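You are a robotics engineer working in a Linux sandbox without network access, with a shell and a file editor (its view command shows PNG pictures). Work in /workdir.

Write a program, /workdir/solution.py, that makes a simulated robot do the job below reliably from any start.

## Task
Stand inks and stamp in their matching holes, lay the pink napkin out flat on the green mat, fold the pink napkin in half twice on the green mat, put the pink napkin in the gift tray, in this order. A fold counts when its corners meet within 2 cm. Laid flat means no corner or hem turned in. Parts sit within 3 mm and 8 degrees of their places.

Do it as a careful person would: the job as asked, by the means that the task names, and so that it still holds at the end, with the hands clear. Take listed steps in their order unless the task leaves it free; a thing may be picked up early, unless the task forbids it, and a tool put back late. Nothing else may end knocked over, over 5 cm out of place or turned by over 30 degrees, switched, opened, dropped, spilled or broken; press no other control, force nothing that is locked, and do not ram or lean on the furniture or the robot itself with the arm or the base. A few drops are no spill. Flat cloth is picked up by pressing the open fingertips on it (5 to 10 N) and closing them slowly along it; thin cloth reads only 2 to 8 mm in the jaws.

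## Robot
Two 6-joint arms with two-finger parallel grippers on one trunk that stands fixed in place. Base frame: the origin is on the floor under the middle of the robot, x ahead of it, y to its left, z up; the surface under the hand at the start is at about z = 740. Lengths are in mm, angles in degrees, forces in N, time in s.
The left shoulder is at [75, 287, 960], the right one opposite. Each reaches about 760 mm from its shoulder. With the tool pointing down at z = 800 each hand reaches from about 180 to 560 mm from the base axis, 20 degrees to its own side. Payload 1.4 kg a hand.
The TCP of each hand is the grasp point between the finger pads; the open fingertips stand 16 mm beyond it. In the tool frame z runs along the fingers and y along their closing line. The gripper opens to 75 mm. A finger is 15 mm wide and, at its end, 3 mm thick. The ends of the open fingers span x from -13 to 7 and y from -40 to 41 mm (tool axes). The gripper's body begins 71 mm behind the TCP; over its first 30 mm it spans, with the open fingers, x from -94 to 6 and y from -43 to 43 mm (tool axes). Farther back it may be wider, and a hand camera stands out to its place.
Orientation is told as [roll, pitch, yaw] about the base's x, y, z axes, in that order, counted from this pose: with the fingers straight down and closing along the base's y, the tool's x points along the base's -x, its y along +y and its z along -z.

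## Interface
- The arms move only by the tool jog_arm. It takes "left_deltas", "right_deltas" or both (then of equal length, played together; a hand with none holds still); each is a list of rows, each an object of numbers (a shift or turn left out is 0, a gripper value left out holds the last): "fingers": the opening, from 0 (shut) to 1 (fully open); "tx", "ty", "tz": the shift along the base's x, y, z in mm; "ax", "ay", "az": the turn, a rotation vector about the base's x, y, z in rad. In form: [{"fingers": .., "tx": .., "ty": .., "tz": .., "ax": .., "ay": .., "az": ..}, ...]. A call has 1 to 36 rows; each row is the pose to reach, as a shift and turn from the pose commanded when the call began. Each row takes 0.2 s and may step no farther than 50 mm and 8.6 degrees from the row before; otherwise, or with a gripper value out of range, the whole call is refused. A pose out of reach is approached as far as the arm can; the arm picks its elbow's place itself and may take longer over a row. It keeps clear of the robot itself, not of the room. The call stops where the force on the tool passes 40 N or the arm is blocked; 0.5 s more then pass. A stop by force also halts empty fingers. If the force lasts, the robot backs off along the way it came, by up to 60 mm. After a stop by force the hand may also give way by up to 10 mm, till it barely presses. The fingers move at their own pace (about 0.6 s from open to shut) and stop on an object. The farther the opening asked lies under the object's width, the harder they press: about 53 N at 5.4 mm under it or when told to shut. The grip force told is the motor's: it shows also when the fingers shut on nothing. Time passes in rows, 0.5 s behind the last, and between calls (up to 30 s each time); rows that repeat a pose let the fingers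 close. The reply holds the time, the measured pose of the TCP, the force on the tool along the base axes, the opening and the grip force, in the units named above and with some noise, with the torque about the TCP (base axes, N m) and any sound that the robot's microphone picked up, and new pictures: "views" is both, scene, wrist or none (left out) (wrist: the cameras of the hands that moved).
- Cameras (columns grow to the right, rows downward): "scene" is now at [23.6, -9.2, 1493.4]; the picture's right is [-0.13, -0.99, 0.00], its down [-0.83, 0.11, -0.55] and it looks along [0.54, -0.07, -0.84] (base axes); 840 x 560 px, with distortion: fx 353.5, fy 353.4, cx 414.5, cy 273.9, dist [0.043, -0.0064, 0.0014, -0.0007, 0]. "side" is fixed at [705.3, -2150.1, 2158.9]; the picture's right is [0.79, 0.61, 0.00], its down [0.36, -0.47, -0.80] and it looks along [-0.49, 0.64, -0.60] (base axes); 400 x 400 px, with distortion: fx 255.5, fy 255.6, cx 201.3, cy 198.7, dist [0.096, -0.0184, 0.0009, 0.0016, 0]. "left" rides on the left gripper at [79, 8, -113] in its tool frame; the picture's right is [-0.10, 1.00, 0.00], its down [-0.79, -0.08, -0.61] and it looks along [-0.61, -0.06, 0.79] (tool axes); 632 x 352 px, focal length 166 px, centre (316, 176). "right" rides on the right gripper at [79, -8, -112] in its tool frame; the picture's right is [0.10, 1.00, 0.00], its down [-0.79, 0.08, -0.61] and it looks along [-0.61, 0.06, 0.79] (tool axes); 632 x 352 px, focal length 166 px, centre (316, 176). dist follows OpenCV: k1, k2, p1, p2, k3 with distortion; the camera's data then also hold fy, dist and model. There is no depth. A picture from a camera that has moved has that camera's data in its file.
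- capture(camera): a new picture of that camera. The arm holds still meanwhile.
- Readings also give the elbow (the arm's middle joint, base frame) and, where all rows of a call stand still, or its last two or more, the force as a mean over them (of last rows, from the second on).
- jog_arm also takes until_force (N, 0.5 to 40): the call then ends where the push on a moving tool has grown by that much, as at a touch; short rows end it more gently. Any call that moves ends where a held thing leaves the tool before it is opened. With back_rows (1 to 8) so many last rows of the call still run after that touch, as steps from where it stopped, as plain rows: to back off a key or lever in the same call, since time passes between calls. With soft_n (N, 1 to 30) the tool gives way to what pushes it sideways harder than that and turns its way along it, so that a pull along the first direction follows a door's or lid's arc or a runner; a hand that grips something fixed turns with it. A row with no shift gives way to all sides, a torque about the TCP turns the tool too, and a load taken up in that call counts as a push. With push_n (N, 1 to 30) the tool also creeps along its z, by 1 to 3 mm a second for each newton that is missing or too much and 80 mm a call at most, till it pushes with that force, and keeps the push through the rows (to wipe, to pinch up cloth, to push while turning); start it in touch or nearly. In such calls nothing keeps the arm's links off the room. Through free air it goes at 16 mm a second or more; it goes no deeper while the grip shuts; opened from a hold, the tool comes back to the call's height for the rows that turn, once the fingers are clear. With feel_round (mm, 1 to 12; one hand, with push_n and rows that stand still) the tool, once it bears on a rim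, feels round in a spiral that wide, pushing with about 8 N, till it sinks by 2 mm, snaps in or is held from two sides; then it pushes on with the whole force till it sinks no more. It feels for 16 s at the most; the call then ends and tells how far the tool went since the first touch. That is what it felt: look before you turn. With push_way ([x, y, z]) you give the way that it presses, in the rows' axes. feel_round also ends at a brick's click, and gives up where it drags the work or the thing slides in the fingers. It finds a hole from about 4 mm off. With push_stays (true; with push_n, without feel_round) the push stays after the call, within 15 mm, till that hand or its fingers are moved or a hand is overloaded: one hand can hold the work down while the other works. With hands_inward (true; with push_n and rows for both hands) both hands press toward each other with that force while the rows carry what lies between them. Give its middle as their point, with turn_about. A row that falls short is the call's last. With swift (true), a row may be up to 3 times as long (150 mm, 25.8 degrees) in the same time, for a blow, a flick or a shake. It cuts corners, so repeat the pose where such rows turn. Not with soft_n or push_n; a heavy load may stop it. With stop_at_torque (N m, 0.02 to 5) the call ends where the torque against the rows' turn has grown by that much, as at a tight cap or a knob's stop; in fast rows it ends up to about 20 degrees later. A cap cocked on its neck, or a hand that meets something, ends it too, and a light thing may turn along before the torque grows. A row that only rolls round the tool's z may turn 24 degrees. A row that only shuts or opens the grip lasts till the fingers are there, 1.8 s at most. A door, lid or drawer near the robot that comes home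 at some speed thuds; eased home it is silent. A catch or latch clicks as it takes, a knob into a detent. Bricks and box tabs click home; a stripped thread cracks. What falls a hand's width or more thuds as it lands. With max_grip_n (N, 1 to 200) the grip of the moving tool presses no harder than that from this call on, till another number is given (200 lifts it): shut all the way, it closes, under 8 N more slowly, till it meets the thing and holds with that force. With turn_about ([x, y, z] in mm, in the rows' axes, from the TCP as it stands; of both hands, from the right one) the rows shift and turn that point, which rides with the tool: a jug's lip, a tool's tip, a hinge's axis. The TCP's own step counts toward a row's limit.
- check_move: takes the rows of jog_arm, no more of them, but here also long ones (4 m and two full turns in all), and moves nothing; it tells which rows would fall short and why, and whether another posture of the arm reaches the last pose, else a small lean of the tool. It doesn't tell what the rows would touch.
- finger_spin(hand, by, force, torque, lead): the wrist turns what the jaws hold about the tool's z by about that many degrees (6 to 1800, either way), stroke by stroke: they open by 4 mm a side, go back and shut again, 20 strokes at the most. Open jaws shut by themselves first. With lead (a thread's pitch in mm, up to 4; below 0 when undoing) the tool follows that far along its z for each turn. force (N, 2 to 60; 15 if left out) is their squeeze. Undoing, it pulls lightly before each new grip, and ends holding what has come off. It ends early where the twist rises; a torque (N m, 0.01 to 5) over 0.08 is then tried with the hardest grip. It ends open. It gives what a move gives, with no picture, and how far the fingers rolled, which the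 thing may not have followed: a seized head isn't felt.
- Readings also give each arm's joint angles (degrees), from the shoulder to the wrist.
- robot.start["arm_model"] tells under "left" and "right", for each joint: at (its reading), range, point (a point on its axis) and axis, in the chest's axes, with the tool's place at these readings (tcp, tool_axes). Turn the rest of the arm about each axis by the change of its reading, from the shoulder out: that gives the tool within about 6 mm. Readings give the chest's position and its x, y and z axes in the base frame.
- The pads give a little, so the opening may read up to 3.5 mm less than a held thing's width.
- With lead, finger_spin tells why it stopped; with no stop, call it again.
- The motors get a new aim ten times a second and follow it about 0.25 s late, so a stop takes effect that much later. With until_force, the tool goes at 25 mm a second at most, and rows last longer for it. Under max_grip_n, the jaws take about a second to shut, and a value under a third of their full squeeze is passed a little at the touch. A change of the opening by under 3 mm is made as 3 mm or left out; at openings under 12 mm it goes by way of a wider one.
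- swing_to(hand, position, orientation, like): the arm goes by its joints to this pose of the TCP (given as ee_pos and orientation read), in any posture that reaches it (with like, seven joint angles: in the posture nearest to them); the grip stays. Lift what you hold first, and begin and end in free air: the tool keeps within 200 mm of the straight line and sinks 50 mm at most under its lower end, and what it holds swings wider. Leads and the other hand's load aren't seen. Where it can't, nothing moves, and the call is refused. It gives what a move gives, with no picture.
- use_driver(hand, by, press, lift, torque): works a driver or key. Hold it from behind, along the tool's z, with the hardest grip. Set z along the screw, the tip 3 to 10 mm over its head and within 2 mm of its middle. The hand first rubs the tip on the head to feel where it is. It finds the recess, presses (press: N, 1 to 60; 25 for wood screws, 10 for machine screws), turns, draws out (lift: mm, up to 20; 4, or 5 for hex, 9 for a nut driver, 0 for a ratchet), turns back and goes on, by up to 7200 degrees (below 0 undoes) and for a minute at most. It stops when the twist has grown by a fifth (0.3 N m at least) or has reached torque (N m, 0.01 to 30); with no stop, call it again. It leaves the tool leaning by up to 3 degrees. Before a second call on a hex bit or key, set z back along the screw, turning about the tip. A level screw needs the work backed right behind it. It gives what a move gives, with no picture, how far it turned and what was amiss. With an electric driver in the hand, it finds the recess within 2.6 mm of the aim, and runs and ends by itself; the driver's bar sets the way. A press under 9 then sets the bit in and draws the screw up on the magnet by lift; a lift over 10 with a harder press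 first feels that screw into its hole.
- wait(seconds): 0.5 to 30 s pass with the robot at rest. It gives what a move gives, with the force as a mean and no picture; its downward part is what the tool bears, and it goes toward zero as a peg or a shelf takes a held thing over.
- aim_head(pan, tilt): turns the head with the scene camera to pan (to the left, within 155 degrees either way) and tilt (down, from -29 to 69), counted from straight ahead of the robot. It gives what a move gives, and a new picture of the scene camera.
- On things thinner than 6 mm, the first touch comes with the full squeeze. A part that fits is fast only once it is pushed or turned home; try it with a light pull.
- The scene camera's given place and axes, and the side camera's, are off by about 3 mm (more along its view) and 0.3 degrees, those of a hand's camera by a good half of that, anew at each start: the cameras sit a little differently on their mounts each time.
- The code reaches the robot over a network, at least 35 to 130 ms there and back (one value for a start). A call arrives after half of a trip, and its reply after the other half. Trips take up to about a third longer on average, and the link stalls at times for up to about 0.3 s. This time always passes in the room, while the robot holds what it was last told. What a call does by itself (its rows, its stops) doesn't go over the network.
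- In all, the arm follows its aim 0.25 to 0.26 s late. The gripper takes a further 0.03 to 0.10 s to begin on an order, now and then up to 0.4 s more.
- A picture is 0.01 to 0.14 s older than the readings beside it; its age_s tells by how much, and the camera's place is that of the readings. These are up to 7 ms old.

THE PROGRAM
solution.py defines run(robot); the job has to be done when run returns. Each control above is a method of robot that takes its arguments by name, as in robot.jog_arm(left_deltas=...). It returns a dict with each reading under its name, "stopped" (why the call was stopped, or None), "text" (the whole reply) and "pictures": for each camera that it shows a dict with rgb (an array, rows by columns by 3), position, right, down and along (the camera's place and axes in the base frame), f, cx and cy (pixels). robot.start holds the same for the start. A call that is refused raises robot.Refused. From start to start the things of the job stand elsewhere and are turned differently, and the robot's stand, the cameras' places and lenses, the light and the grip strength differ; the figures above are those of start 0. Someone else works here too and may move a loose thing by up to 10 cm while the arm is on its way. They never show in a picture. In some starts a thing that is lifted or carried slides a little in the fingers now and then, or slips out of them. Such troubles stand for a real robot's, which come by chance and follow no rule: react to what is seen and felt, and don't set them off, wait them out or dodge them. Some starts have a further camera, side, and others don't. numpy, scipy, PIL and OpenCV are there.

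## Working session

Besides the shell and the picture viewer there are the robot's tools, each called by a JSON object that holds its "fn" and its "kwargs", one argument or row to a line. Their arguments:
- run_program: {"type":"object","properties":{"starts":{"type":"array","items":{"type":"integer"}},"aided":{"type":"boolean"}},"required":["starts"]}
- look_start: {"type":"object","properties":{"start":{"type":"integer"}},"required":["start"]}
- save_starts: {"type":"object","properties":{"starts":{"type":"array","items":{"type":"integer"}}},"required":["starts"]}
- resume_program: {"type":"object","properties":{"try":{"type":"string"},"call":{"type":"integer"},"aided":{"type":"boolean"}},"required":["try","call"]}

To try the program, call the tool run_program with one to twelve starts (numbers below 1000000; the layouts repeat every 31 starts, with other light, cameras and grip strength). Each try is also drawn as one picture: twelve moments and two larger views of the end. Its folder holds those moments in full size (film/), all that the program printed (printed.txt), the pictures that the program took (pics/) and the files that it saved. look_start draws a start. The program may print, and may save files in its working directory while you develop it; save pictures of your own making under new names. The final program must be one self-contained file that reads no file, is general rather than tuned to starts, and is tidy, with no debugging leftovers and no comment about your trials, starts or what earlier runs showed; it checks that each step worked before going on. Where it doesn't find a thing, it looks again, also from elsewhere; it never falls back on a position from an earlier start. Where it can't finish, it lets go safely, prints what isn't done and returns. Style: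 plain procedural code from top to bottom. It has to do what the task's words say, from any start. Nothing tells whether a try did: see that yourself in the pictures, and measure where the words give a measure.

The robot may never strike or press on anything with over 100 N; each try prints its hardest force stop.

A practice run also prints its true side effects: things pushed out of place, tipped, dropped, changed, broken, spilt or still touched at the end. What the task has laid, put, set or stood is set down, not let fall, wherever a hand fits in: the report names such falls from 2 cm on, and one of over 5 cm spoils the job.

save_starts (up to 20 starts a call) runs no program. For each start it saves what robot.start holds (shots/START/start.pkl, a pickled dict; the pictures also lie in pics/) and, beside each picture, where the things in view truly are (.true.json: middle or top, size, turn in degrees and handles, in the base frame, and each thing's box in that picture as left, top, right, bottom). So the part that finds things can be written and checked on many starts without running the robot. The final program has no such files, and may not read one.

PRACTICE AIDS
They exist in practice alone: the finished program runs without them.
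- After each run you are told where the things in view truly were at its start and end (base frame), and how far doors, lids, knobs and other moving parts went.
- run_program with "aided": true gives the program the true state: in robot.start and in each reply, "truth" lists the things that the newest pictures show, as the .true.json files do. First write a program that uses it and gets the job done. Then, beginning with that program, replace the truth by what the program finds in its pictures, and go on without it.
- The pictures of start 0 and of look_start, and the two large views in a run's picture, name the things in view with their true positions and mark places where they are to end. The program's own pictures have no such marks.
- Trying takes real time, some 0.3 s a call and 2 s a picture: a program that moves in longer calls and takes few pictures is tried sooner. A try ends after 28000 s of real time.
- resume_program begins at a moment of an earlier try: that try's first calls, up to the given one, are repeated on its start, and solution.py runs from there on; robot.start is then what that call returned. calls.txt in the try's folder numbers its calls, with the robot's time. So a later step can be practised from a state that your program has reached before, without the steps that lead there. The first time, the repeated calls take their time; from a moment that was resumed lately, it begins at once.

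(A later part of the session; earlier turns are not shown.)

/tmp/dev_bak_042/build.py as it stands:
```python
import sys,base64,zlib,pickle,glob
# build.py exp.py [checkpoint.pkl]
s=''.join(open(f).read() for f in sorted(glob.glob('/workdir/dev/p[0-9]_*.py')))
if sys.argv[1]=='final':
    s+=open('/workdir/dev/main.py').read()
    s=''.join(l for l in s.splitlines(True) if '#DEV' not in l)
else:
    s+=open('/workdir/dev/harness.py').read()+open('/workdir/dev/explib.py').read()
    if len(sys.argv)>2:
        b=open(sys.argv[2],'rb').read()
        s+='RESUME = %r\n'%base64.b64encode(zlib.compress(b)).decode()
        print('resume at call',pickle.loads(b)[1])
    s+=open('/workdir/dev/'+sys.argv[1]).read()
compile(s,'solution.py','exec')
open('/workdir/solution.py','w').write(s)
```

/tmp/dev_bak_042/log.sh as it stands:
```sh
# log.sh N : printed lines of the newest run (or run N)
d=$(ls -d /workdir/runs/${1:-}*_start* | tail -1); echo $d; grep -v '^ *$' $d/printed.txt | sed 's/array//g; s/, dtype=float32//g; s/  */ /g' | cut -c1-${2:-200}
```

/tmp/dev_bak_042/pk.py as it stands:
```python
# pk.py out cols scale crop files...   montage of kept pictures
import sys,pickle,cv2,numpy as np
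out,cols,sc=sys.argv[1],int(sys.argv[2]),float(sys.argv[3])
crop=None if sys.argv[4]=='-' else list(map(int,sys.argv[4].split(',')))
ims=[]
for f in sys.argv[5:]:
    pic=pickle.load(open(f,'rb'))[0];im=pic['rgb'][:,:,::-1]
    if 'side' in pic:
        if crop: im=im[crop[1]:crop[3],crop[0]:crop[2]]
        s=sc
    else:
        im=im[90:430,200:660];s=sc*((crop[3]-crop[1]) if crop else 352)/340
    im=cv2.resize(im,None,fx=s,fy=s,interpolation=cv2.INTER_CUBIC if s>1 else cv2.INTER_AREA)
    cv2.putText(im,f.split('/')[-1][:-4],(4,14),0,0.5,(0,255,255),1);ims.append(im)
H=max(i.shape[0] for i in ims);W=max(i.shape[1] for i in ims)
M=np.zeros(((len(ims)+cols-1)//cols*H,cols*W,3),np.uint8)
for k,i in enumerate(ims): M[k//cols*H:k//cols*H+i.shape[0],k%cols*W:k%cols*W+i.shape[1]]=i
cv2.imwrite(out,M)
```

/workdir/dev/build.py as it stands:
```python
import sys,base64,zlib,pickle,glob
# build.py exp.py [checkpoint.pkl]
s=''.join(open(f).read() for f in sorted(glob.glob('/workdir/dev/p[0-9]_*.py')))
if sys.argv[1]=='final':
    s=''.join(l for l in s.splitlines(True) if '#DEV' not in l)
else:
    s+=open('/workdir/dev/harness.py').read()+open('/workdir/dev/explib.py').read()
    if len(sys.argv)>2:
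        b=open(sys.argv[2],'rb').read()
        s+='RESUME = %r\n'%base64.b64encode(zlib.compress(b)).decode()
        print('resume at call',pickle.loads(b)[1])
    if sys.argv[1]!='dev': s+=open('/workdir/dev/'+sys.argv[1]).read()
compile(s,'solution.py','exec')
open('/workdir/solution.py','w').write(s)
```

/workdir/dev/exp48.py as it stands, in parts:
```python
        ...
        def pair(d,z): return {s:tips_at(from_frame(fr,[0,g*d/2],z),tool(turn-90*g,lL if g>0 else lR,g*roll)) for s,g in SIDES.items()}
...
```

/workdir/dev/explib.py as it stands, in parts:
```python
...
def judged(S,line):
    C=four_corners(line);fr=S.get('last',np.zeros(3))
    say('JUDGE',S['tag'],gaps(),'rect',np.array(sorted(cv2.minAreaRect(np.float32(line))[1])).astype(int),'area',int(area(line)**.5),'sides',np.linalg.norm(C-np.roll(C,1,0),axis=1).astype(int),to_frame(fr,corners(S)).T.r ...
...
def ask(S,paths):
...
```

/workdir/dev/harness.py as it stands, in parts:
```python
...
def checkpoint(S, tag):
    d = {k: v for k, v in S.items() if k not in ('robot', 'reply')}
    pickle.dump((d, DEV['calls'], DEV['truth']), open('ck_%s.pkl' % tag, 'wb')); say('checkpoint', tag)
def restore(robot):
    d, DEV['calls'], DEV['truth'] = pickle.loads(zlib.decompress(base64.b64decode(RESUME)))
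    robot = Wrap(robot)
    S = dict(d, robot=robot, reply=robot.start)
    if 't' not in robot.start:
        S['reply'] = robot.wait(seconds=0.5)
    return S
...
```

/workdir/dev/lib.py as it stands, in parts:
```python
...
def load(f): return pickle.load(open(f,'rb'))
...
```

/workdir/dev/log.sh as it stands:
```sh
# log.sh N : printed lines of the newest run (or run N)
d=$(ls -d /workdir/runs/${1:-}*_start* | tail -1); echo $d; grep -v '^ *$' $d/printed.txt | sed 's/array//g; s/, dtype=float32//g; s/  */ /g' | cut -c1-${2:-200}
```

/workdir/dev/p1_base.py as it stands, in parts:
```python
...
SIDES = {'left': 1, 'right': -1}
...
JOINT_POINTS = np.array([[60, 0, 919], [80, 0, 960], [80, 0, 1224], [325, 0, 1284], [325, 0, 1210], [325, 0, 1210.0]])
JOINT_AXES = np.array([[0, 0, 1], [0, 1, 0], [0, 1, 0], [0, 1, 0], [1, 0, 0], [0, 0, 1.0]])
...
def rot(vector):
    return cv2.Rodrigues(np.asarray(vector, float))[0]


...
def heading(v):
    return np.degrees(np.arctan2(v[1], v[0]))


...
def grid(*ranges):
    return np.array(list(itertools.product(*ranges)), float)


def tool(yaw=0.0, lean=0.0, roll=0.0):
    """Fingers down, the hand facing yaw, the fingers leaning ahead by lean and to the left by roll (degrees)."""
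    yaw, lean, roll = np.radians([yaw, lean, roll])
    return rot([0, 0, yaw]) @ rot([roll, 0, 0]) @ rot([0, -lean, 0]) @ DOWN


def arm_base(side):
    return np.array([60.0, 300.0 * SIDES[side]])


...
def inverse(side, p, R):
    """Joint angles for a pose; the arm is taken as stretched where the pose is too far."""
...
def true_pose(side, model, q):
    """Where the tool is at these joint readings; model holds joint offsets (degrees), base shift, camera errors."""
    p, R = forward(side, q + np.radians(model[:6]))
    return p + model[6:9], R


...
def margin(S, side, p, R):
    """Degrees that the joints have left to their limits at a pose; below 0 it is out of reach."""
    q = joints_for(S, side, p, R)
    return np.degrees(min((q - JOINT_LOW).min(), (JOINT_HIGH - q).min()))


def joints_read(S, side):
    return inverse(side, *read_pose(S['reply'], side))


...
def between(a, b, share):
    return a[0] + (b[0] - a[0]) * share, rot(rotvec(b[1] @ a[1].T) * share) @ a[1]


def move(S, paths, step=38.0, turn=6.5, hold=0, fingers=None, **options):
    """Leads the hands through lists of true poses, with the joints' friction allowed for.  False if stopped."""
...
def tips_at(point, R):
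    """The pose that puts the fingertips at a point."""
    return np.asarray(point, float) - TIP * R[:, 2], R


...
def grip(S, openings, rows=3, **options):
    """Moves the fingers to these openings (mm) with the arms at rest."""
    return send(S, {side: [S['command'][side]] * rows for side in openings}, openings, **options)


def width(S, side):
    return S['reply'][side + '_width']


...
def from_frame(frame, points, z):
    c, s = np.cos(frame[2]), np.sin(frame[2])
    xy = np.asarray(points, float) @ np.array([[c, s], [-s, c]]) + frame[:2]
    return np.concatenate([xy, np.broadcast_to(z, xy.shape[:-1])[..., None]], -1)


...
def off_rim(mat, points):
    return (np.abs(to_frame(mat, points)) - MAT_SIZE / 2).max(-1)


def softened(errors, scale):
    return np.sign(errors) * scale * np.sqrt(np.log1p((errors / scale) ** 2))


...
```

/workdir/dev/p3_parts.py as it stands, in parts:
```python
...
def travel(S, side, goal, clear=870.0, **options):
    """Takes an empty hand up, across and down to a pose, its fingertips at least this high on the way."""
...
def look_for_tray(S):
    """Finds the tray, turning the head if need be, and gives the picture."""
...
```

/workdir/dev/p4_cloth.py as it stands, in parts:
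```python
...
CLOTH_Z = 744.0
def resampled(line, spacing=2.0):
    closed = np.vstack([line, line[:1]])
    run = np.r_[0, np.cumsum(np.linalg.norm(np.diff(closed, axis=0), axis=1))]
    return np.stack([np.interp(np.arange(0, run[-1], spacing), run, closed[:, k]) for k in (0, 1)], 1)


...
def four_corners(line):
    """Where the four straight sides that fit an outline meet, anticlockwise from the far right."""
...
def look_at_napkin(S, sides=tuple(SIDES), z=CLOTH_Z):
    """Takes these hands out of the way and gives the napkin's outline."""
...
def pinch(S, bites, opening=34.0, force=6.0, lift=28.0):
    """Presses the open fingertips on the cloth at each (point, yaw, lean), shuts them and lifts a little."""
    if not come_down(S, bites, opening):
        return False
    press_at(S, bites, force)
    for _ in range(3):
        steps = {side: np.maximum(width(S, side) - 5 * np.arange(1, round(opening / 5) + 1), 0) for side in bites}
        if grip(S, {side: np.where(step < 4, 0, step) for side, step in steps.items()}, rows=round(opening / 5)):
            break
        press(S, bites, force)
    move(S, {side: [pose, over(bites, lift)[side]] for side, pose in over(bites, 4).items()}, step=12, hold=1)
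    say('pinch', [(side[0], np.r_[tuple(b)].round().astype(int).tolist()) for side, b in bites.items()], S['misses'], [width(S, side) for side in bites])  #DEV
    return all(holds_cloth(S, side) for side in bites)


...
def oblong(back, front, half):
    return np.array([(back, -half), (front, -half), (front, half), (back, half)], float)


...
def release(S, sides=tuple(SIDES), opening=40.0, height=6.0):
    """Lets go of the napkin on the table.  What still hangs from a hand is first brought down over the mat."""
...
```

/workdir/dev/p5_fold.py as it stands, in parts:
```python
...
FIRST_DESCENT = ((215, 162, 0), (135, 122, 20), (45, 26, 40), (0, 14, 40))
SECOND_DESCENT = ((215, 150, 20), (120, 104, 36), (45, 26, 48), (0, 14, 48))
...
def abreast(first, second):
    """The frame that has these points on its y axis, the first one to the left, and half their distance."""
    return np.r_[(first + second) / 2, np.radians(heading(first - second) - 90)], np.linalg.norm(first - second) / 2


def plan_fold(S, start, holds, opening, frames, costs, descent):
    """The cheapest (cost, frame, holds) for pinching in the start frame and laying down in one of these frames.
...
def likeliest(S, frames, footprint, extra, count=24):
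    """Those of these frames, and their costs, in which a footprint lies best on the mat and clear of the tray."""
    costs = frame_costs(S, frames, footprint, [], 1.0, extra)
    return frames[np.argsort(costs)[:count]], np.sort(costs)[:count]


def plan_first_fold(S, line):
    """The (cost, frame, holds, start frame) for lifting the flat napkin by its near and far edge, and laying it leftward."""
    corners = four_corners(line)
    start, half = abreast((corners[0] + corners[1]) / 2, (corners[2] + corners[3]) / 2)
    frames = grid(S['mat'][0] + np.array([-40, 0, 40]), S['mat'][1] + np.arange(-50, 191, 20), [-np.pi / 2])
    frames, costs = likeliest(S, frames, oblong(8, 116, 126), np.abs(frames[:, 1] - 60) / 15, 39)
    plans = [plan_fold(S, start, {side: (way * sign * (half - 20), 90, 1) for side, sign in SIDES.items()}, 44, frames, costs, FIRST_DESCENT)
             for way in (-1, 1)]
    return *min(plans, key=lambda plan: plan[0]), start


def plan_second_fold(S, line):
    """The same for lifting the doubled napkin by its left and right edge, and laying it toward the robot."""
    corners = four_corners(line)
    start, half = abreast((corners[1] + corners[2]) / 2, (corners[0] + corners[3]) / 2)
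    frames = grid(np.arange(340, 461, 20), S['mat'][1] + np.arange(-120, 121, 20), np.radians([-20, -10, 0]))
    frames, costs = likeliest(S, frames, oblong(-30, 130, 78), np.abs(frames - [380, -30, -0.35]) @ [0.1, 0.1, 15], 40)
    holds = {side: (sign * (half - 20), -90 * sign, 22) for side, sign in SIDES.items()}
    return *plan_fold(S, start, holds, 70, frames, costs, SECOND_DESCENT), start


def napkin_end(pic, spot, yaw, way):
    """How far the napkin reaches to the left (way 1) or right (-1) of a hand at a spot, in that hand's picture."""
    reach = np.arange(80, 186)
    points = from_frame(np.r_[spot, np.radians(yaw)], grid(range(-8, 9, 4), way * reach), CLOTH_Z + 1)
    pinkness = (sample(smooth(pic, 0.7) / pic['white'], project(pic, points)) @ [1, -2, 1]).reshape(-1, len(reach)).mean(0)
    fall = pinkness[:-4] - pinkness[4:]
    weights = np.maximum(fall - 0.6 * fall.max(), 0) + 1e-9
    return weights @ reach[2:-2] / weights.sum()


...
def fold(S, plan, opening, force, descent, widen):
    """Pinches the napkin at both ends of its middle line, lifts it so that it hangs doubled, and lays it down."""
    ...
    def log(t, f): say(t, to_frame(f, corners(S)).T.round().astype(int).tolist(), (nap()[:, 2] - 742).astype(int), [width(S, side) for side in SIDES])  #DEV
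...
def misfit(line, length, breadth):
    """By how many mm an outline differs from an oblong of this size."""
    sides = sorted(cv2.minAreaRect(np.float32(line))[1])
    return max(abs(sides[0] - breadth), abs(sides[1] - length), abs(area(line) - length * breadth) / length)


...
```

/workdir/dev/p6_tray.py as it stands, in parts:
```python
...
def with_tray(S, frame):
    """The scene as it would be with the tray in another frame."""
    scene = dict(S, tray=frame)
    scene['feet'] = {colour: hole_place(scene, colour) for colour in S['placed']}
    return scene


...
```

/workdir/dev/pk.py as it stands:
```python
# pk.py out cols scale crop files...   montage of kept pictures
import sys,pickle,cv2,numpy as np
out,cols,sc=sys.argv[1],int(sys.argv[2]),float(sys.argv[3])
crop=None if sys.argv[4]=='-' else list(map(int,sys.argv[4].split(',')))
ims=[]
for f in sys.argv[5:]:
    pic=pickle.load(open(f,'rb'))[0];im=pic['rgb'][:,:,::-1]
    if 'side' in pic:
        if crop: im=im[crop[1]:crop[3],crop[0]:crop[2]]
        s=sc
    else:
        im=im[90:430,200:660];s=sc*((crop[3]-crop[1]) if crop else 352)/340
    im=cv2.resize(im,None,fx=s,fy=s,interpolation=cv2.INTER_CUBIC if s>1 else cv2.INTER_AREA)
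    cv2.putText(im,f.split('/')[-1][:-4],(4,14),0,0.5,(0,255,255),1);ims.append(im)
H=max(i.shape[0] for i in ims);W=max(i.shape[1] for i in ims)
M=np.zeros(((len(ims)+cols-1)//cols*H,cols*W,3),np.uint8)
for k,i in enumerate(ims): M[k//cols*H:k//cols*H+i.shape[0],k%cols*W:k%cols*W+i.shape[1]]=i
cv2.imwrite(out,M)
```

View /tmp/a.png

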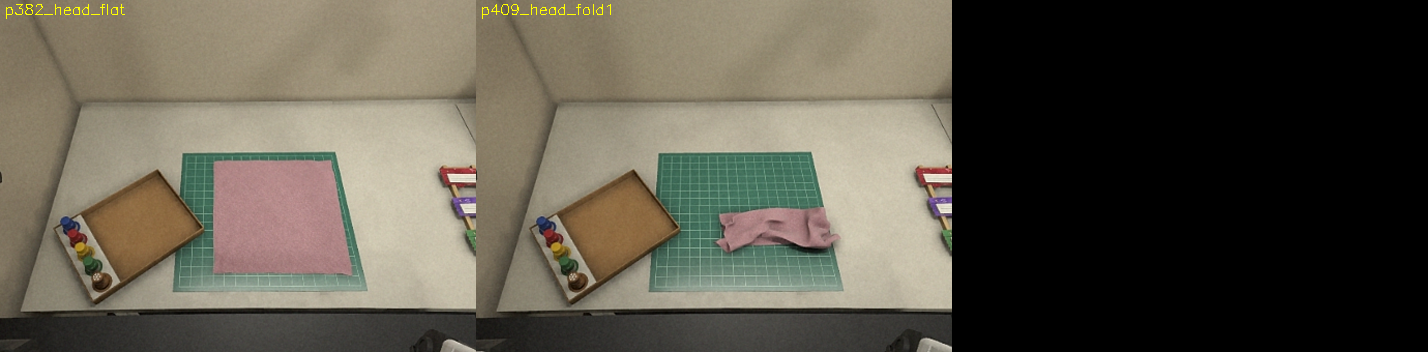

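```bash
cd /workdir; cat > dev/exp50.py <<'E'
import re
def run(robot):
    S=restore(robot);rng=np.random.default_rng(1);out=[];S['model']={s:np.zeros(15) for s in SIDES};S['aim']={s:true_pose(s,np.zeros(15),S['command'][s]) for s in SIDES}
    try:
        for k in range(26):
            while True:
                t=np.array([rng.uniform(290,620),rng.uniform(-200,120),rng.uniform(835,900)]);b=heading(t[:2]-arm_base('right'))
                pose=tips_at(t,tool(b+rng.uniform(-70,100),rng.uniform(0,36),rng.choice([0,0,-40,40,20,-20])))
                if margin(S,'right',*pose)>6: break
            move(S,{'right':pose},step=44,hold=2);qr=joints_read(S,'right');qc=S['command']['right'].copy();n=0
            for j in range(400):
                e=t+np.r_[rng.uniform(-300,250),rng.uniform(-120,60),rng.choice([0,0,0,40,-40,100,-60])]
                b=heading(e[:2]-arm_base('left'));R=tool(b+rng.uniform(-100,70),rng.uniform(0,36),rng.choice([0,0,-40,40,20,-20]))
                v=e+np.r_[rng.uniform(-60,60),270,0]
                if e[0]<260 or min(margin(S,'left',*tips_at(a,R)) for a in (e,v,(e+v)/2))<4: continue
                way=[between(S['aim']['left'],tips_at(v,R),0.5),tips_at(v,R),tips_at(e,R)]
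                out.append((qr,qc,way,ask(S,{'left':way})));n+=1
                if n>=20: break
        pickle.dump(out,open('arms.pkl','wb'))
    except Exception: print(traceback.format_exc())
    print(' \n'*1100)
E
python3 dev/build.py exp50.py runs/024_start2/ck_flat0.pkl
```

```text
resume at call 380
```

{"fn": "resume_program", "kwargs": {
  "try": "024_start2",
  "call": 380,
  "aided": true
}}

```text
start 2: the program ran to its end; ended at 731 s after 546 calls; force stops 0; side effects: none; picture: runs/075_start2/film.png
truly, at the start (base frame, mm): gift tray middle [388.0, 220.0, 754.0], turned -149.0 degrees; blue ink bottle middle [219.0, -226.0, 769.0], turned 35.0 degrees; red ink bottle middle [311.0, -356.0, 769.0], turned 108.0 degrees; yellow ink bottle middle [404.0, -383.0, 769.0], turned -34.0 degrees; green ink bottle middle [259.0, -396.0, 769.0], turned 0.0 degrees; snowflake stamp middle [424.0, -454.0, 767.0], turned 18.0 degrees; pink napkin middle [561.0, -326.0, 756.0], its own corners [[530.0, -233.0, 744.0], [513.0, -313.0, 741.0], [552.0, -492.0, 741.0], [644.0, -270.0, 741.0]], 32% lying open; green mat top [425.0, -100.0, 742.0], turned -90.0 degrees; gift tray top [405.0, 194.0, 746.0], turned -149.0 degrees
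truly, at the end (base frame, mm): gift tray middle [377.0, 218.0, 754.0], turned -144.0 degrees; blue ink bottle middle [380.0, 351.0, 773.0], turned -173.0 degrees; red ink bottle middle [348.0, 328.0, 773.0], turned -107.0 degrees; yellow ink bottle middle [317.0, 305.0, 773.0], turned 114.0 degrees; green ink bottle middle [285.0, 282.0, 773.0], turned 155.0 degrees; snowflake stamp middle [252.0, 258.0, 771.0], turned -178.0 degrees; pink napkin middle [429.0, -133.0, 743.0], its own corners [[584.0, 23.0, 743.0], [274.0, 24.0, 747.0], [266.0, -281.0, 748.0], [581.0, -290.0, 749.0]], 98% lying open; green mat top [425.0, -100.0, 742.0], turned -90.0 degrees; gift tray top [395.0, 193.0, 746.0], turned -144.0 degrees
```

```bash
cd /workdir; sh dev/log.sh 075 260; python3 - <<'E'
import pickle,re,collections
o=pickle.load(open('/workdir/runs/075_start2/arms.pkl','rb'))
print(len(o));print(collections.Counter(re.sub(r'[0-9.]+ (mm|degrees)','N',a[3])[:120] for a in o).most_common(8))
E
```

```text
/workdir/runs/075_start2
520
[('left hand would fall short: row 3 (row 3: the arm would meet the other arm; short by N and N; no clear posture reaches t', 323), ('every row is in reach', 180), ('left hand would fall short: row 3 (row 3: the arm would meet the other arm; short by N and N; another posture of the arm', 7), ("left hand would fall short: row 2, 3 (row 2: the arm would meet the robot's body; short by N and N; another posture of t", 2), ("left hand would fall short: row 2, 3 (row 2: the arm would meet the robot's body; short by N and N; no clear posture rea", 2), ('left hand would fall short: row 2, 3 (row 2: the arm would meet the other arm; short by N and N; no clear posture reache', 2), ("left hand would fall short: row 3 (row 3: the arm would meet the robot's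 body; short by N and N; another posture of the ", 1), ("left hand would fall short: row 2 (row 2: the arm would meet the robot's body; short by N and N; another posture of the ", 1)]
```

```bash
cd /workdir; cat > dev/t28.py <<'E'
exec(open('/workdir/dev/lib.py').read())
import re
o=load('/workdir/runs/075_start2/arms.pkl')
def frames(side,q):
    R,t,out=np.eye(3),np.array([0,300.*SIDES[side],0]),[]
    for point,axis,angle in zip(JOINT_POINTS,JOINT_AXES,q):
        turn=rot(axis*angle);t,R=R@(point-turn@point)+t,R@turn;out.append(np.c_[R,t])
    return np.array(out)
C,Fr=[],[]
for qr,qc,way,t in o:
    m=re.match(r'left hand would fall short: row 3 \(row 3: the arm would meet the other arm; short by ([0-9.]+) mm and ([0-9.]+)',t)
    L=np.linalg.norm(way[2][0]-way[1][0]);f=lambda s:(frames('left',inverse('left',*between(way[1],way[2],s))),frames('right',qr))
    if m and float(m[2])<0.6:
        s=1-float(m[1])/L
        if s>0.03: C.append(f(s));Fr+=[f(s*k) for k in (0.4,0.8)]
    elif t.startswith('every'): Fr+=[f(k) for k in (0.5,0.75,1)]
print(len(C),len(Fr));C=np.array(C);Fr=np.array(Fr)
# link, centre in the home pose (y=0 arm), radius
B=[(2,(110,0,1255),42),(2,(170,0,1280),38),(2,(230,0,1284),38),(2,(290,0,1284),40),(3,(325,0,1284),42),(3,(355,0,1225),40),(3,(395,0,1210),34),(4,(325,0,1200),40),
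   (5,(335,0,1150),42),(5,(355,0,1130),28),(5,(285,30,1125),26),(5,(285,-30,1125),26),(5,(200,0,1160),34),(5,(245,0,1165),25),(5,(281,0,1075),30),(1,(80,0,1224),52)]
link=np.array([b[0] for b in B]);x0=np.array([(*b[1],b[2]) for b in B],float)
def gaps(x,D,soft=0):
    x=x.reshape(-1,4);h=np.c_[x[:,:3],np.ones(len(x))];hl=h*[1,1,1,1];hr=h*[1,-1,1,1] if MIR else h
    a=np.einsum('nkij,kj->nki',D[:,0][:,link],hl);b=np.einsum('nkij,kj->nki',D[:,1][:,link],hr)
    g=(np.linalg.norm(a[:,:,None]-b[:,None],axis=3)-x[:,3][:,None]-x[:,3]).reshape(len(D),-1)
    return g.min(1) if not soft else g.min(1)-soft*np.log(np.exp(-(g-g.min(1,keepdims=True))/soft).sum(1))
for MIR in (0,):
    x=x0.ravel();print(np.percentile(gaps(x,C),[5,25,50,75,95]))
    for soft in (4,1.5):
        x=least_squares(lambda v:np.r_[softened(gaps(v,C,soft),8),np.minimum(gaps(v,Fr,soft),0)*.5,(v-x0.ravel())/10],x,max_nfev=14).x
    print(MIR,np.percentile(gaps(x,C),[1,5,25,50,75,95,99]),np.percentile(gaps(x,Fr),[0,1,5]));print(np.c_[link,x.reshape(-1,4)].round().astype(int).tolist())
E
time python3 dev/t28.py
```

```text
328 1196
[-38.6 -14.   -3.9   4.4  17.1]
0 [-9.5 -7.3 -2.5  0.1  3.1 11.8 21.2] [-11.2  -3.7   3.5]
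[[2, 104, 1, 1274, 74], [2, 219, -4, 1290, 36], [2, 224, -18, 1321, 55], [2, 280, 7, 1249, 17], [3, 329, 1, 1279, 51], [3, 342, -1, 1212, 34], [3, 394, 1, 1208, 34], [4, 316, -5, 1207, 31], [5, 361, 12, 1159, 13], [5, 382, -19, 1110, 9], [5, 267, 63, 1112, 9], [5, 285, -39, 1105, 8], [5, 187, 0, 1167, 10], [5, 240, -8, 1183, 4], [5, 282, 20, 1050, 11], [1, 67, -11, 1151, 68]]
real	0m17.725s
user	0m16.289s
sys	0m3.693s
```

```bash
cd /workdir; cat >> dev/t28.py <<'E'
B=[(1,(70,0,1150),60),(2,(100,0,1270),70),(2,(165,0,1295),58),(2,(225,0,1305),55),(3,(327,0,1282),50),(3,(345,0,1212),34),(3,(394,0,1208),34),(4,(316,0,1200),32),
   (5,(345,0,1140),30),(5,(281,28,1120),20),(5,(281,-28,1120),20),(5,(200,0,1160),24),(5,(281,0,1065),18)]
link=np.array([b[0] for b in B]);x0=np.array([(*b[1],b[2]) for b in B],float);W=np.ones_like(x0)/12;W[:,1]=5;W[8:]=np.maximum(W[8:],0.6)
x=x0.ravel()
for soft in (4,1.5):
    x=least_squares(lambda v:np.r_[softened(gaps(v,C,soft),8),np.minimum(gaps(v,Fr,soft),0)*.5,(v-x0.ravel())*W.ravel()],x,max_nfev=14).x
print(np.percentile(gaps(x,C),[1,5,25,50,75,95,99]),np.percentile(gaps(x,Fr),[0,1,5]));print(np.c_[link,x.reshape(-1,4)].round().astype(int).tolist())
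def cfg(P): return np.array([[frames(s,inverse(s,*P[s])) for s in SIDES]])
for turn,lL,lR,roll,d in load('/workdir/runs/071_start2/pair.pkl')[:9]:
    fr=np.array([430,0,np.radians(turn)]);print(turn,lL,lR,roll,round(d),gaps(x,cfg({s:tips_at(from_frame(fr,[0,g*d/2],760),tool(turn-90*g,lL if g>0 else lR,g*roll)) for s,g in SIDES.items()})))
for lf,ln,y in((19,3,-133),(28,10,-133),(25,0,-133),(25,0,-50),(25,0,0),(25,15,0)):
    print(lf,ln,y,[gaps(x,cfg({'left':tips_at([294,y,z],tool(0,ln)),'right':tips_at([566,y,z],tool(0,lf))}))[0].round() for z in (742,812,900)])
E
python3 dev/t28.py | tail -17
```

```text
[-12.   -9.   -3.4   0.4   4.2  14.4  33.7] [-11.9  -4.9   5.3]
[[1, 73, 0, 1139, 58], [2, 95, 0, 1277, 83], [2, 220, 0, 1292, 38], [2, 254, 0, 1244, 14], [3, 322, 1, 1280, 54], [3, 327, -1, 1212, 37], [3, 385, 0, 1208, 39], [4, 309, 0, 1179, 30], [5, 378, -1, 1117, 11], [5, 286, 28, 1119, 9], [5, 285, -28, 1112, 15], [5, 205, 0, 1166, 10], [5, 280, 0, 1073, 11]]
0 4 4 0 210 [6.5]
0 15 15 0 116 [-16.3]
0 24 24 0 59 [-14.2]
0 32 32 0 34 [12.9]
0 40 40 0 34 [-21.6]
0 24 24 40 55 [-14.5]
0 32 32 40 34 [12.4]
0 10 40 0 70 [3.]
30 24 24 0 62 [3.5]
19 3 -133 [np.float64(6.0), np.float64(-23.0), np.float64(-42.0)]
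28 10 -133 [np.float64(27.0), np.float64(-0.0), np.float64(-30.0)]
25 0 -133 [np.float64(22.0), np.float64(-3.0), np.float64(-20.0)]
25 0 -50 [np.float64(20.0), np.float64(2.0), np.float64(-11.0)]
25 0 0 [np.float64(15.0), np.float64(9.0), np.float64(-4.0)]
25 15 0 [np.float64(25.0), np.float64(-11.0), np.float64(-11.0)]
```

```bash
cd /workdir; cat > dev/exp49.py <<'E'
_carrying=carrying
def carrying(S,side,frame,hold,ahead,height,trail):
    if hold[1]==90 and side=='left': trail=40
    return _carrying(S,side,frame,hold,ahead,height,trail)
def run(robot):
    S=restore(robot)
    try:
        look_for_tray(S)
        S['tag']='flat';line=look_at_napkin(S)
        c,frame,holds,start=plan_first_fold(S,line)
        holds={'right':holds['right'][:2]+(28,),'left':holds['left'][:2]+(4,)}
        travel(S,'right',tips_at([566,-133,812],tool(0,28)));travel(S,'left',tips_at([294,0,812],tool(0,4)));move(S,{'left':tips_at([294,-131,800],tool(0,4))})
        fold(S,(c,frame,holds,start),44,7,FIRST_DESCENT,6)
        release(S,opening=26,height=14);S['tag']='fold1';line=look_at_napkin(S,z=CLOTH_Z+2);judged(S,line);checkpoint(S,'once')
        if misfit(line,316,158)<20:
            fold(S,plan_second_fold(S,line),70,10,SECOND_DESCENT,2)
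            release(S,opening=26,height=14);S['tag']='fold2';line=look_at_napkin(S,z=CLOTH_Z+2);judged(S,line);checkpoint(S,'twice')
    except Exception: print(traceback.format_exc())
    print(' \n'*1100)
E
python3 dev/build.py exp49.py runs/024_start2/ck_flat0.pkl
```

```text
resume at call 380
```

{"fn": "resume_program", "kwargs": {
  "try": "024_start2",
  "call": 380,
  "aided": true
}}

```text
start 2: the program ran to its end; ended at 705 s after 61 calls; force stops 0; side effects: none; picture: runs/076_start2/film.png
truly, at the start (base frame, mm): gift tray middle [388.0, 220.0, 754.0], turned -149.0 degrees; blue ink bottle middle [219.0, -226.0, 769.0], turned 35.0 degrees; red ink bottle middle [311.0, -356.0, 769.0], turned 108.0 degrees; yellow ink bottle middle [404.0, -383.0, 769.0], turned -34.0 degrees; green ink bottle middle [259.0, -396.0, 769.0], turned 0.0 degrees; snowflake stamp middle [424.0, -454.0, 767.0], turned 18.0 degrees; pink napkin middle [561.0, -326.0, 756.0], its own corners [[530.0, -233.0, 744.0], [513.0, -313.0, 741.0], [552.0, -492.0, 741.0], [644.0, -270.0, 741.0]], 32% lying open; green mat top [425.0, -100.0, 742.0], turned -90.0 degrees; gift tray top [405.0, 194.0, 746.0], turned -149.0 degrees
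truly, at the end (base frame, mm): gift tray middle [377.0, 218.0, 754.0], turned -144.0 degrees; blue ink bottle middle [380.0, 351.0, 773.0], turned -173.0 degrees; red ink bottle middle [348.0, 328.0, 773.0], turned -107.0 degrees; yellow ink bottle middle [317.0, 305.0, 773.0], turned 114.0 degrees; green ink bottle middle [285.0, 282.0, 773.0], turned 155.0 degrees; snowflake stamp middle [252.0, 258.0, 771.0], turned -178.0 degrees; pink napkin middle [433.0, -52.0, 746.0], its own corners [[593.0, -81.0, 746.0], [297.0, -127.0, 743.0], [290.0, -137.0, 744.0], [566.0, -129.0, 748.0]], 47% lying open; green mat top [425.0, -100.0, 742.0], turned -90.0 degrees; gift tray top [395.0, 193.0, 746.0], turned -144.0 degrees; green album page middle [347.0, -615.0, 755.0], turned -87.0 degrees
1 705s r184] fold2 open 0.47 top 771.0 [[593, -81, 746], [297, -127, 743], [290, -137, 744], [566, -129, 748]] 
[441 705s r184] JUDGE fold2 [299 276  12  55 308 269] rect [169 304] area 213 sides [298 164 282 156] [[226, -36, -40, 217], [60, -85, -96, 6]] [4 1 2 6]
[441 705s r184] checkpoint twice
```

```bash
cd /workdir; sh dev/log.sh 076 260; python3 dev/pk.py /tmp/a.png 3 1.0 - runs/076_start2/p*head*
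```

```text
/workdir/runs/076_start2
[382 603s r4] flat open 0.98 top 749.0 [[584, 23, 743], [274, 24, 747], [266, -281, 748], [581, -290, 749]] 
[385 613s r11] fold 20 [ 429.8 -132.1 -90.4] [424.8 10.5 -90. ] {'right': [136.0, 90.0, 28.0], 'left': [-136.0, 90.0, 4.0]}
[385 613s r11] before [[-157, -155, 150, 156], [153, -157, -163, 152]] [1 5 6 7] [24.0, 24.2]
[390 618s r15] centred right 159.4 156.7
[391 619s r16] centred left 156.1 157.9
[399 631s r41] pinch [('r', [566, -132, 0, 28]), ('l', [294, -132, 0, 4])] [[[-4, 0], [-1, 0]]] [1.8, 1.8]
[399 631s r41] pinched [[-127, -136, 135, 134], [161, -149, -159, 155]] [1 5 4 7] [1.8, 1.8]
[402 637s r60] hanging [[221, 212, 230, 234], [154, -148, -166, 146]] [26 14 22 16] [1.8, 1.8]
[404 641s r72] laid [[120, 145, 146, 157], [171, -143, -162, 153]] [3 1 1 5] [1.8, 2.0]
[411 652s r91] fold1 open 0.52 top 762.0 [[601, -94, 745], [288, -134, 743], [270, -135, 744], [585, -130, 747]] 
[411 652s r91] JUDGE fold1 [315 315 18 39 333 297] rect [161 329] area 223 sides [329 159 313 156] [[104, 144, 145, 140], [176, -137, -155, 160]] [3 1 2 5]
[411 652s r91] checkpoint once
[411 652s r92] fold 7 [433.1 -58.1 4.6] [360. -59.5 -20. ] {'left': [59.0, -90.0, 22.0], 'right': [-59.0, 90.0, 22.0]}
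[411 652s r92] before [[164, -151, -169, 146], [-49, -64, -63, -83]] [3 1 2 5] [25.7, 26.0]
[419 667s r103] centred left 169.0 159.2
[420 668s r104] centred right 165.5 150.0
stopped: stopped in row 3 (right hand): the held thing left the tool; the commanded pose is now the measured one
stopped: stopped in row 2 (left hand): the held thing left the tool; the commanded pose is now the measured one
stopped: stopped in row 2 (right hand): the held thing left the tool; the commanded pose is now the measured one
[439 699s r180] pinch [('l', [433, 1, -85, 22]), ('r', [430, -117, 95, 22])] [[[-2, -3], [-4, 1]], [[-1, -1], [-5, 3]], [[-4, 1], [-4, 0]]] [31.7, 30.6]
[441 705s r184] fold2 open 0.47 top 771.0 [[593, -81, 746], [297, -127, 743], [290, -137, 744], [566, -129, 748]] 
[441 705s r184] JUDGE fold2 [299 276 12 55 308 269] rect [169 304] area 213 sides [298 164 282 156] [[226, -36, -40, 217], [60, -85, -96, 6]] [4 1 2 6]
[441 705s r184] checkpoint twice
```

View /tmp/a.png

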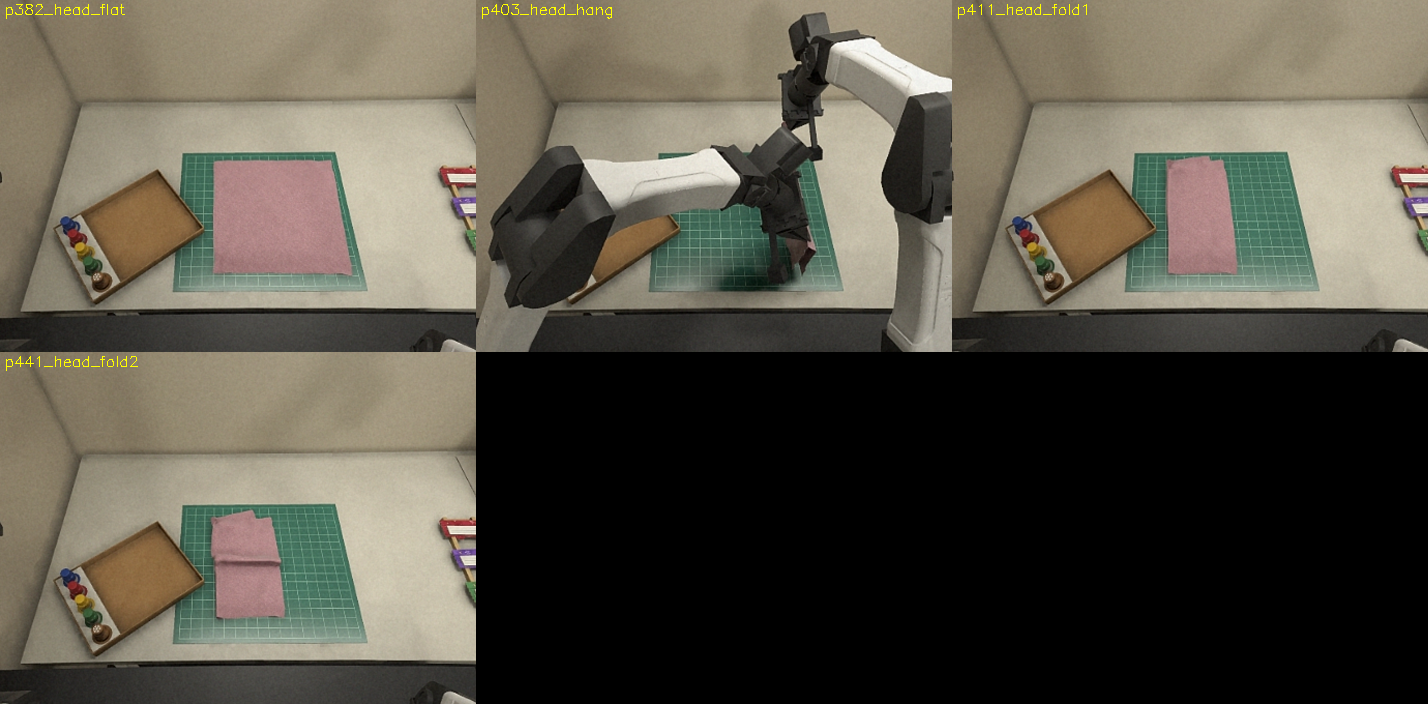

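```bash
cd /workdir; cp dev/p5_fold.py dev/old_p5f.py; python3 - <<'E'
s=open('dev/p5_fold.py').read()
a,b=s.index('def plan_first_fold'),s.index('def napkin_end')
s=s[:a]+'''def plan_first_fold(S, line):
    """The (cost, frame, holds, start frame) for lifting the flat napkin by its left and right edge, and laying it aslant."""
    corners = four_corners(line)
    start, half = abreast((corners[1] + corners[2]) / 2, (corners[0] + corners[3]) / 2)
    frames = grid(S['mat'][0] + np.arange(-110, 51, 15), S['mat'][1] + np.arange(-30, 181, 15), np.radians([-40, -45, -50]))
    frames, costs = likeliest(S, frames, oblong(12, 108, 126), np.abs(frames[:, 1] - 60) / 15, 60)
    return *plan_fold(S, start, {'left': (half - 20, -80, 1), 'right': (20 - half, 90, 1)}, 44, frames, costs, FIRST_DESCENT), start


def plan_second_fold(S, line):
    """The same for lifting the doubled napkin by its long edges, and laying it toward the robot."""
    corners = four_corners(line)
    first = np.linalg.norm(corners - np.roll(corners, 1, 0), axis=1).argmax()
    middles = ((corners + np.roll(corners, 1, 0)) / 2)[[first, first - 2]]
    start, half = abreast(*sorted(middles, key=lambda middle: -middle[1]))
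    frames = grid(np.arange(340, 461, 20), S['mat'][1] + np.arange(-120, 121, 20), np.radians([-20, -10, 0, 10]))
    frames, costs = likeliest(S, frames, oblong(-30, 130, 78), np.abs(frames - [380, -30, -0.35]) @ [0.1, 0.1, 15], 40)
    holds = {'left': (half - 20, -90, 22), 'right': (20 - half, 82, 19)}
    return *plan_fold(S, start, holds, 70, frames, costs, SECOND_DESCENT), start


'''+s[b:]
open('dev/p5_fold.py','w').write(s)
s=open('dev/p4_cloth.py').read()
s=s.replace('''    for _ in range(3):
        steps = {side: np.maximum(width(S, side) - 5 * np.arange(1, round(opening / 5) + 1), 0) for side in bites}
        if grip(S, {side: np.where(step < 4, 0, step) for side, step in steps.items()}, rows=round(opening / 5)):
            break
''','''    for _ in range(10):
        rows = round(max(width(S, side) for side in bites) / 5) + 1
        steps = {side: np.linspace(width(S, side), 0, rows + 1)[1:] for side in bites}
        if grip(S, {side: np.where(step < 4, 0, step) for side, step in steps.items()}, rows=rows):
            break
''')
open('dev/p4_cloth.py','w').write(s)
E
cat > dev/t27.py <<'E'
exec(open('/workdir/dev/lib.py').read())
S0=load('/workdir/runs/045_start2/ck_twice.pkl')[0]
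def box(fr,a,b,h): return resampled(from_frame(fr,oblong(a,b,h),0)[:,:2])
for mx,my in [(375,-100),(375,50),(425,-100),(425,0),(425,100),(475,-100),(475,-50),(475,50),(525,-100),(525,-50),(525,50),(525,100)]:
    S=dict(S0,mat=np.array([mx,my,0.]),model={s:np.zeros(15) for s in SIDES})
    S=with_tray(S,np.array([mx,max(my+230,200)+140,np.pi]));t=time.time()
    c,fr,h,st=plan_first_fold(S,box(np.array([mx-24,my*.6,0]),-158,158,158));L=box(fr,-20,138,158)
    print((mx,my),round(c),(fr*[1,1,57.3]).round(),[int(v[2]) for v in h.values()],[[int(carrying(S,s,fr,h[s],*g)[0]) for g in FIRST_DESCENT] for s in SIDES],'off',off_rim(S['mat'],L).max().round(),end=' | ')
    c,fr,h,st=plan_second_fold(S,L);print(round(c),[int(margin(S,s,*tips_at(from_frame(st,[0,h[s][0]],736),tool(np.degrees(st[2])+h[s][1],h[s][2])))) for s in SIDES],fr*[1,1,57.3],[int(v[2]) for v in h.values()],[[int(carrying(S,s,fr,h[s],*g)[0]) for g in SECOND_DESCENT] for s in SIDES],round(time.time()-t))
E
python3 dev/t27.py
```

```text
(375, -100) 15 [340.   5. -50.] [1, 1] [[6, 0, 0, 0], [0, 0, 2, 4]] off 12.0 | 3 [56, 18] [380. -40. -20.] [22, 19] [[2, 0, 0, 0], [0, 0, 0, 0]] 8
(375, 50) 9 [325.  65. -40.] [1, 1] [[4, 0, 0, 0], [0, 0, 2, 4]] off -15.0 | 4 [42, 16] [380. -10. -20.] [22, 19] [[2, 0, 0, 0], [0, 0, 0, 0]] 9
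(425, -100) 14 [420.   5. -50.] [1, 1] [[9, 1, 0, 0], [0, 0, 0, 0]] off 15.0 | 3 [63, 13] [380. -40. -20.] [22, 19] [[2, 0, 0, 0], [0, 0, 0, 0]] 7
(425, 0) 9 [405.  60. -40.] [1, 1] [[7, 0, 0, 0], [1, 0, 0, 0]] off -3.0 | 1003 [60, 10] [380. -40. -20.] [22, 19] [[2, 0, 0, 0], [0, 0, 0, 0]] 7
(425, 100) 11 [405.  85. -40.] [1, 4] [[7, 0, 0, 0], [0, 0, 0, 0]] off 15.0 | 1008 [56, -8] [380.  40. -20.] [22, 19] [[0, 0, 0, 0], [0, 0, 0, 0]] 8
(475, -100) 14 [410.   5. -45.] [1, 1] [[8, 0, 0, 0], [0, 0, 0, 0]] off 21.0 | 4 [65, 9] [380. -20. -20.] [22, 19] [[2, 0, 0, 0], [0, 0, 0, 0]] 5
(475, -50) 11 [410.  55. -45.] [1, 1] [[8, 0, 0, 0], [0, 0, 0, 0]] off 21.0 | 4 [62, 14] [380. -30. -20.] [22, 19] [[2, 0, 0, 0], [0, 0, 0, 0]] 5
(475, 50) 9 [410.  65. -40.] [1, 1] [[7, 0, 0, 0], [1, 0, 0, 0]] off -8.0 | 1004 [60, -3] [380. -10. -20.] [22, 19] [[2, 0, 0, 0], [0, 0, 0, 0]] 5
(525, -100) 21 [430. -10. -40.] [4, 1] [[12, 1, 0, 0], [1, 0, 0, 0]] off 22.0 | 1009 [60, 2] [420. -40. -20.] [22, 19] [[4, 0, 0, 0], [0, 0, 0, 0]] 4
(525, -50) 13 [445.  40. -45.] [1, 4] [[9, 1, 0, 0], [0, 0, 0, 0]] off 16.0 | 1008 [64, -8] [420. -30. -20.] [22, 19] [[4, 0, 0, 0], [0, 0, 0, 0]] 5
(525, 50) 12 [445.  65. -40.] [1, 1] [[8, 0, 0, 0], [3, 0, 0, 0]] off 7.0 | 1008 [66, -8] [400. -30.   0.] [22, 19] [[0, 0, 0, 0], [0, 0, 0, 0]] 5
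(525, 100) 14 [430.  85. -40.] [1, 7] [[8, 0, 0, 0], [0, 0, 0, 0]] off 22.0 | 1011 [63, -8] [400.   0.   0.] [22, 19] [[0, 0, 0, 0], [0, 0, 0, 0]] 5
```

```bash
cd /workdir; cat > dev/exp49.py <<'E'
def run(robot):
    S=restore(robot)
    try:
        look_for_tray(S)
        S['tag']='flat';line=look_at_napkin(S)
        fold(S,plan_first_fold(S,line),44,7,FIRST_DESCENT,6)
        release(S,opening=26,height=14);S['tag']='fold1';line=look_at_napkin(S,z=CLOTH_Z+2);judged(S,line);checkpoint(S,'once')
        if misfit(line,316,158)<20:
            fold(S,plan_second_fold(S,line),70,10,SECOND_DESCENT,2)
            release(S,opening=26,height=14);S['tag']='fold2';line=look_at_napkin(S,z=CLOTH_Z+2);judged(S,line);checkpoint(S,'twice')
    except Exception: print(traceback.format_exc())
    print(' \n'*1100)
E
python3 dev/build.py exp49.py runs/024_start2/ck_flat0.pkl
```

```text
resume at call 380
```

{"fn": "resume_program", "kwargs": {
  "try": "024_start2",
  "call": 380,
  "aided": true
}}

```text
start 2: the program ran to its end; ended at 686 s after 42 calls; force stops 0; side effects: none; picture: runs/077_start2/film.png
truly, at the start (base frame, mm): gift tray middle [388.0, 220.0, 754.0], turned -149.0 degrees; blue ink bottle middle [219.0, -226.0, 769.0], turned 35.0 degrees; red ink bottle middle [311.0, -356.0, 769.0], turned 108.0 degrees; yellow ink bottle middle [404.0, -383.0, 769.0], turned -34.0 degrees; green ink bottle middle [259.0, -396.0, 769.0], turned 0.0 degrees; snowflake stamp middle [424.0, -454.0, 767.0], turned 18.0 degrees; pink napkin middle [561.0, -326.0, 756.0], its own corners [[530.0, -233.0, 744.0], [513.0, -313.0, 741.0], [552.0, -492.0, 741.0], [644.0, -270.0, 741.0]], 32% lying open; green mat top [425.0, -100.0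, 742.0], turned -90.0 degrees; gift tray top [405.0, 194.0, 746.0], turned -149.0 degrees
truly, at the end (base frame, mm): gift tray middle [368.0, 226.0, 754.0], turned -144.0 degrees; blue ink bottle middle [372.0, 359.0, 773.0], turned -174.0 degrees; red ink bottle middle [340.0, 336.0, 773.0], turned -108.0 degrees; yellow ink bottle middle [308.0, 313.0, 773.0], turned 114.0 degrees; green ink bottle middle [277.0, 290.0, 773.0], turned 155.0 degrees; snowflake stamp middle [243.0, 266.0, 771.0], turned -178.0 degrees; pink napkin middle [466.0, -45.0, 744.0], its own corners [[626.0, 18.0, 742.0], [630.0, 17.0, 741.0], [411.0, -208.0, 743.0], [409.0, -207.0, 750.0]], 50% lying open; green mat top [425.0, -100.0, 742.0], turned -90.0 degrees; gift tray top [386.0, 200.0, 746.0], turned -144.0 degrees; green album page middle [347.0, -615.0, 755.0], turned -87.0 degrees
86s r124] fold2 open 0.5 top 751.0 [[626, 18, 742], [630, 17, 741], [411, -208, 743], [409, -207, 750]] 
[422 686s r124] JUDGE fold2 [  4   7 313 312 311 314] rect [159 319] area 220 sides [314 148 318 159] [[223, 227, 98, 96], [164, 165, -122, -121]] [ 0 -1  1  8]
[422 686s r124] checkpoint twice
```

```bash
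cd /workdir; sh dev/log.sh 077 260; python3 dev/pk.py /tmp/a.png 3 1.0 - runs/077_start2/p*head*
```

```text
/workdir/runs/077_start2
[382 603s r3] flat open 0.98 top 749.0 [[584, 23, 743], [274, 24, 747], [266, -281, 748], [581, -290, 749]] 
[382 603s r11] fold 17 [ 429.8 -132.1 -0.2] [419.8 5.5 -45. ] {'left': [136.0, -80.0, 1.0], 'right': [-136.0, 90.0, 1.0]}
[382 603s r11] before [[153, -157, -163, 152], [156, 156, -149, -157]] [1 5 6 7] [24.0, 24.2]
[389 625s r22] centred left 154.4 159.2
[390 626s r23] centred right 162.7 154.8
stopped: stopped in row 9 (left hand): the held thing left the tool; the commanded pose is now the measured one
[403 646s r58] pinch [('l', [428, 4, -80, 1]), ('r', [425, -268, 90, 1])] [[[1, 0], [3, 4]], [[-1, -2], [-1, 1]]] [1.8, 1.8]
[403 646s r58] pinched [[132, -139, -141, 131], [155, 156, -152, -158]] [1 5 5 7] [1.8, 1.8]
[406 653s r80] hanging [[226, 226, 209, 223], [160, 158, -149, -148]] [33 25 13 18] [1.8, 1.8]
[408 657s r94] laid [[136, 140, 144, 142], [155, 157, -157, -158]] [ 0 -1 1 8] [1.8, 1.8]
[415 668s r111] fold1 open 0.5 top 751.0 [[626, 18, 742], [630, 17, 741], [411, -208, 743], [409, -207, 750]] 
[415 668s r111] JUDGE fold1 [ 4 7 313 312 311 314] rect [159 319] area 220 sides [314 147 318 159] [[136, 140, 144, 142], [155, 157, -157, -158]] [ 0 -1 1 8]
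[415 668s r111] checkpoint once
[415 668s r112] fold 11 [464.1 -43.1 46.4] [360. -59.5 -20. ] {'left': [57.0, -90.0, 22.0], 'right': [-57.0, 82.0, 19.0]}
[415 668s r112] before [[156, 158, -156, -156], [-74, -78, -75, -73]] [ 0 -1 1 8] [25.5, 25.7]
NOTE 417 ['right hand out of reach, approached as far as the arm can: row 23 (row 23: the arm would meet the other arm; short by 23.0 mm and 6.0 degrees)']
NOTE 419 ['right hand out of reach, approached as far as the arm can: row 2 (row 2: the arm would meet the other arm; short by 7.0 mm and 1.0 degrees)']
[422 686s r124] fold2 open 0.5 top 751.0 [[626, 18, 742], [630, 17, 741], [411, -208, 743], [409, -207, 750]] 
[422 686s r124] JUDGE fold2 [ 4 7 313 312 311 314] rect [159 319] area 220 sides [314 148 318 159] [[223, 227, 98, 96], [164, 165, -122, -121]] [ 0 -1 1 8]
[422 686s r124] checkpoint twice
```

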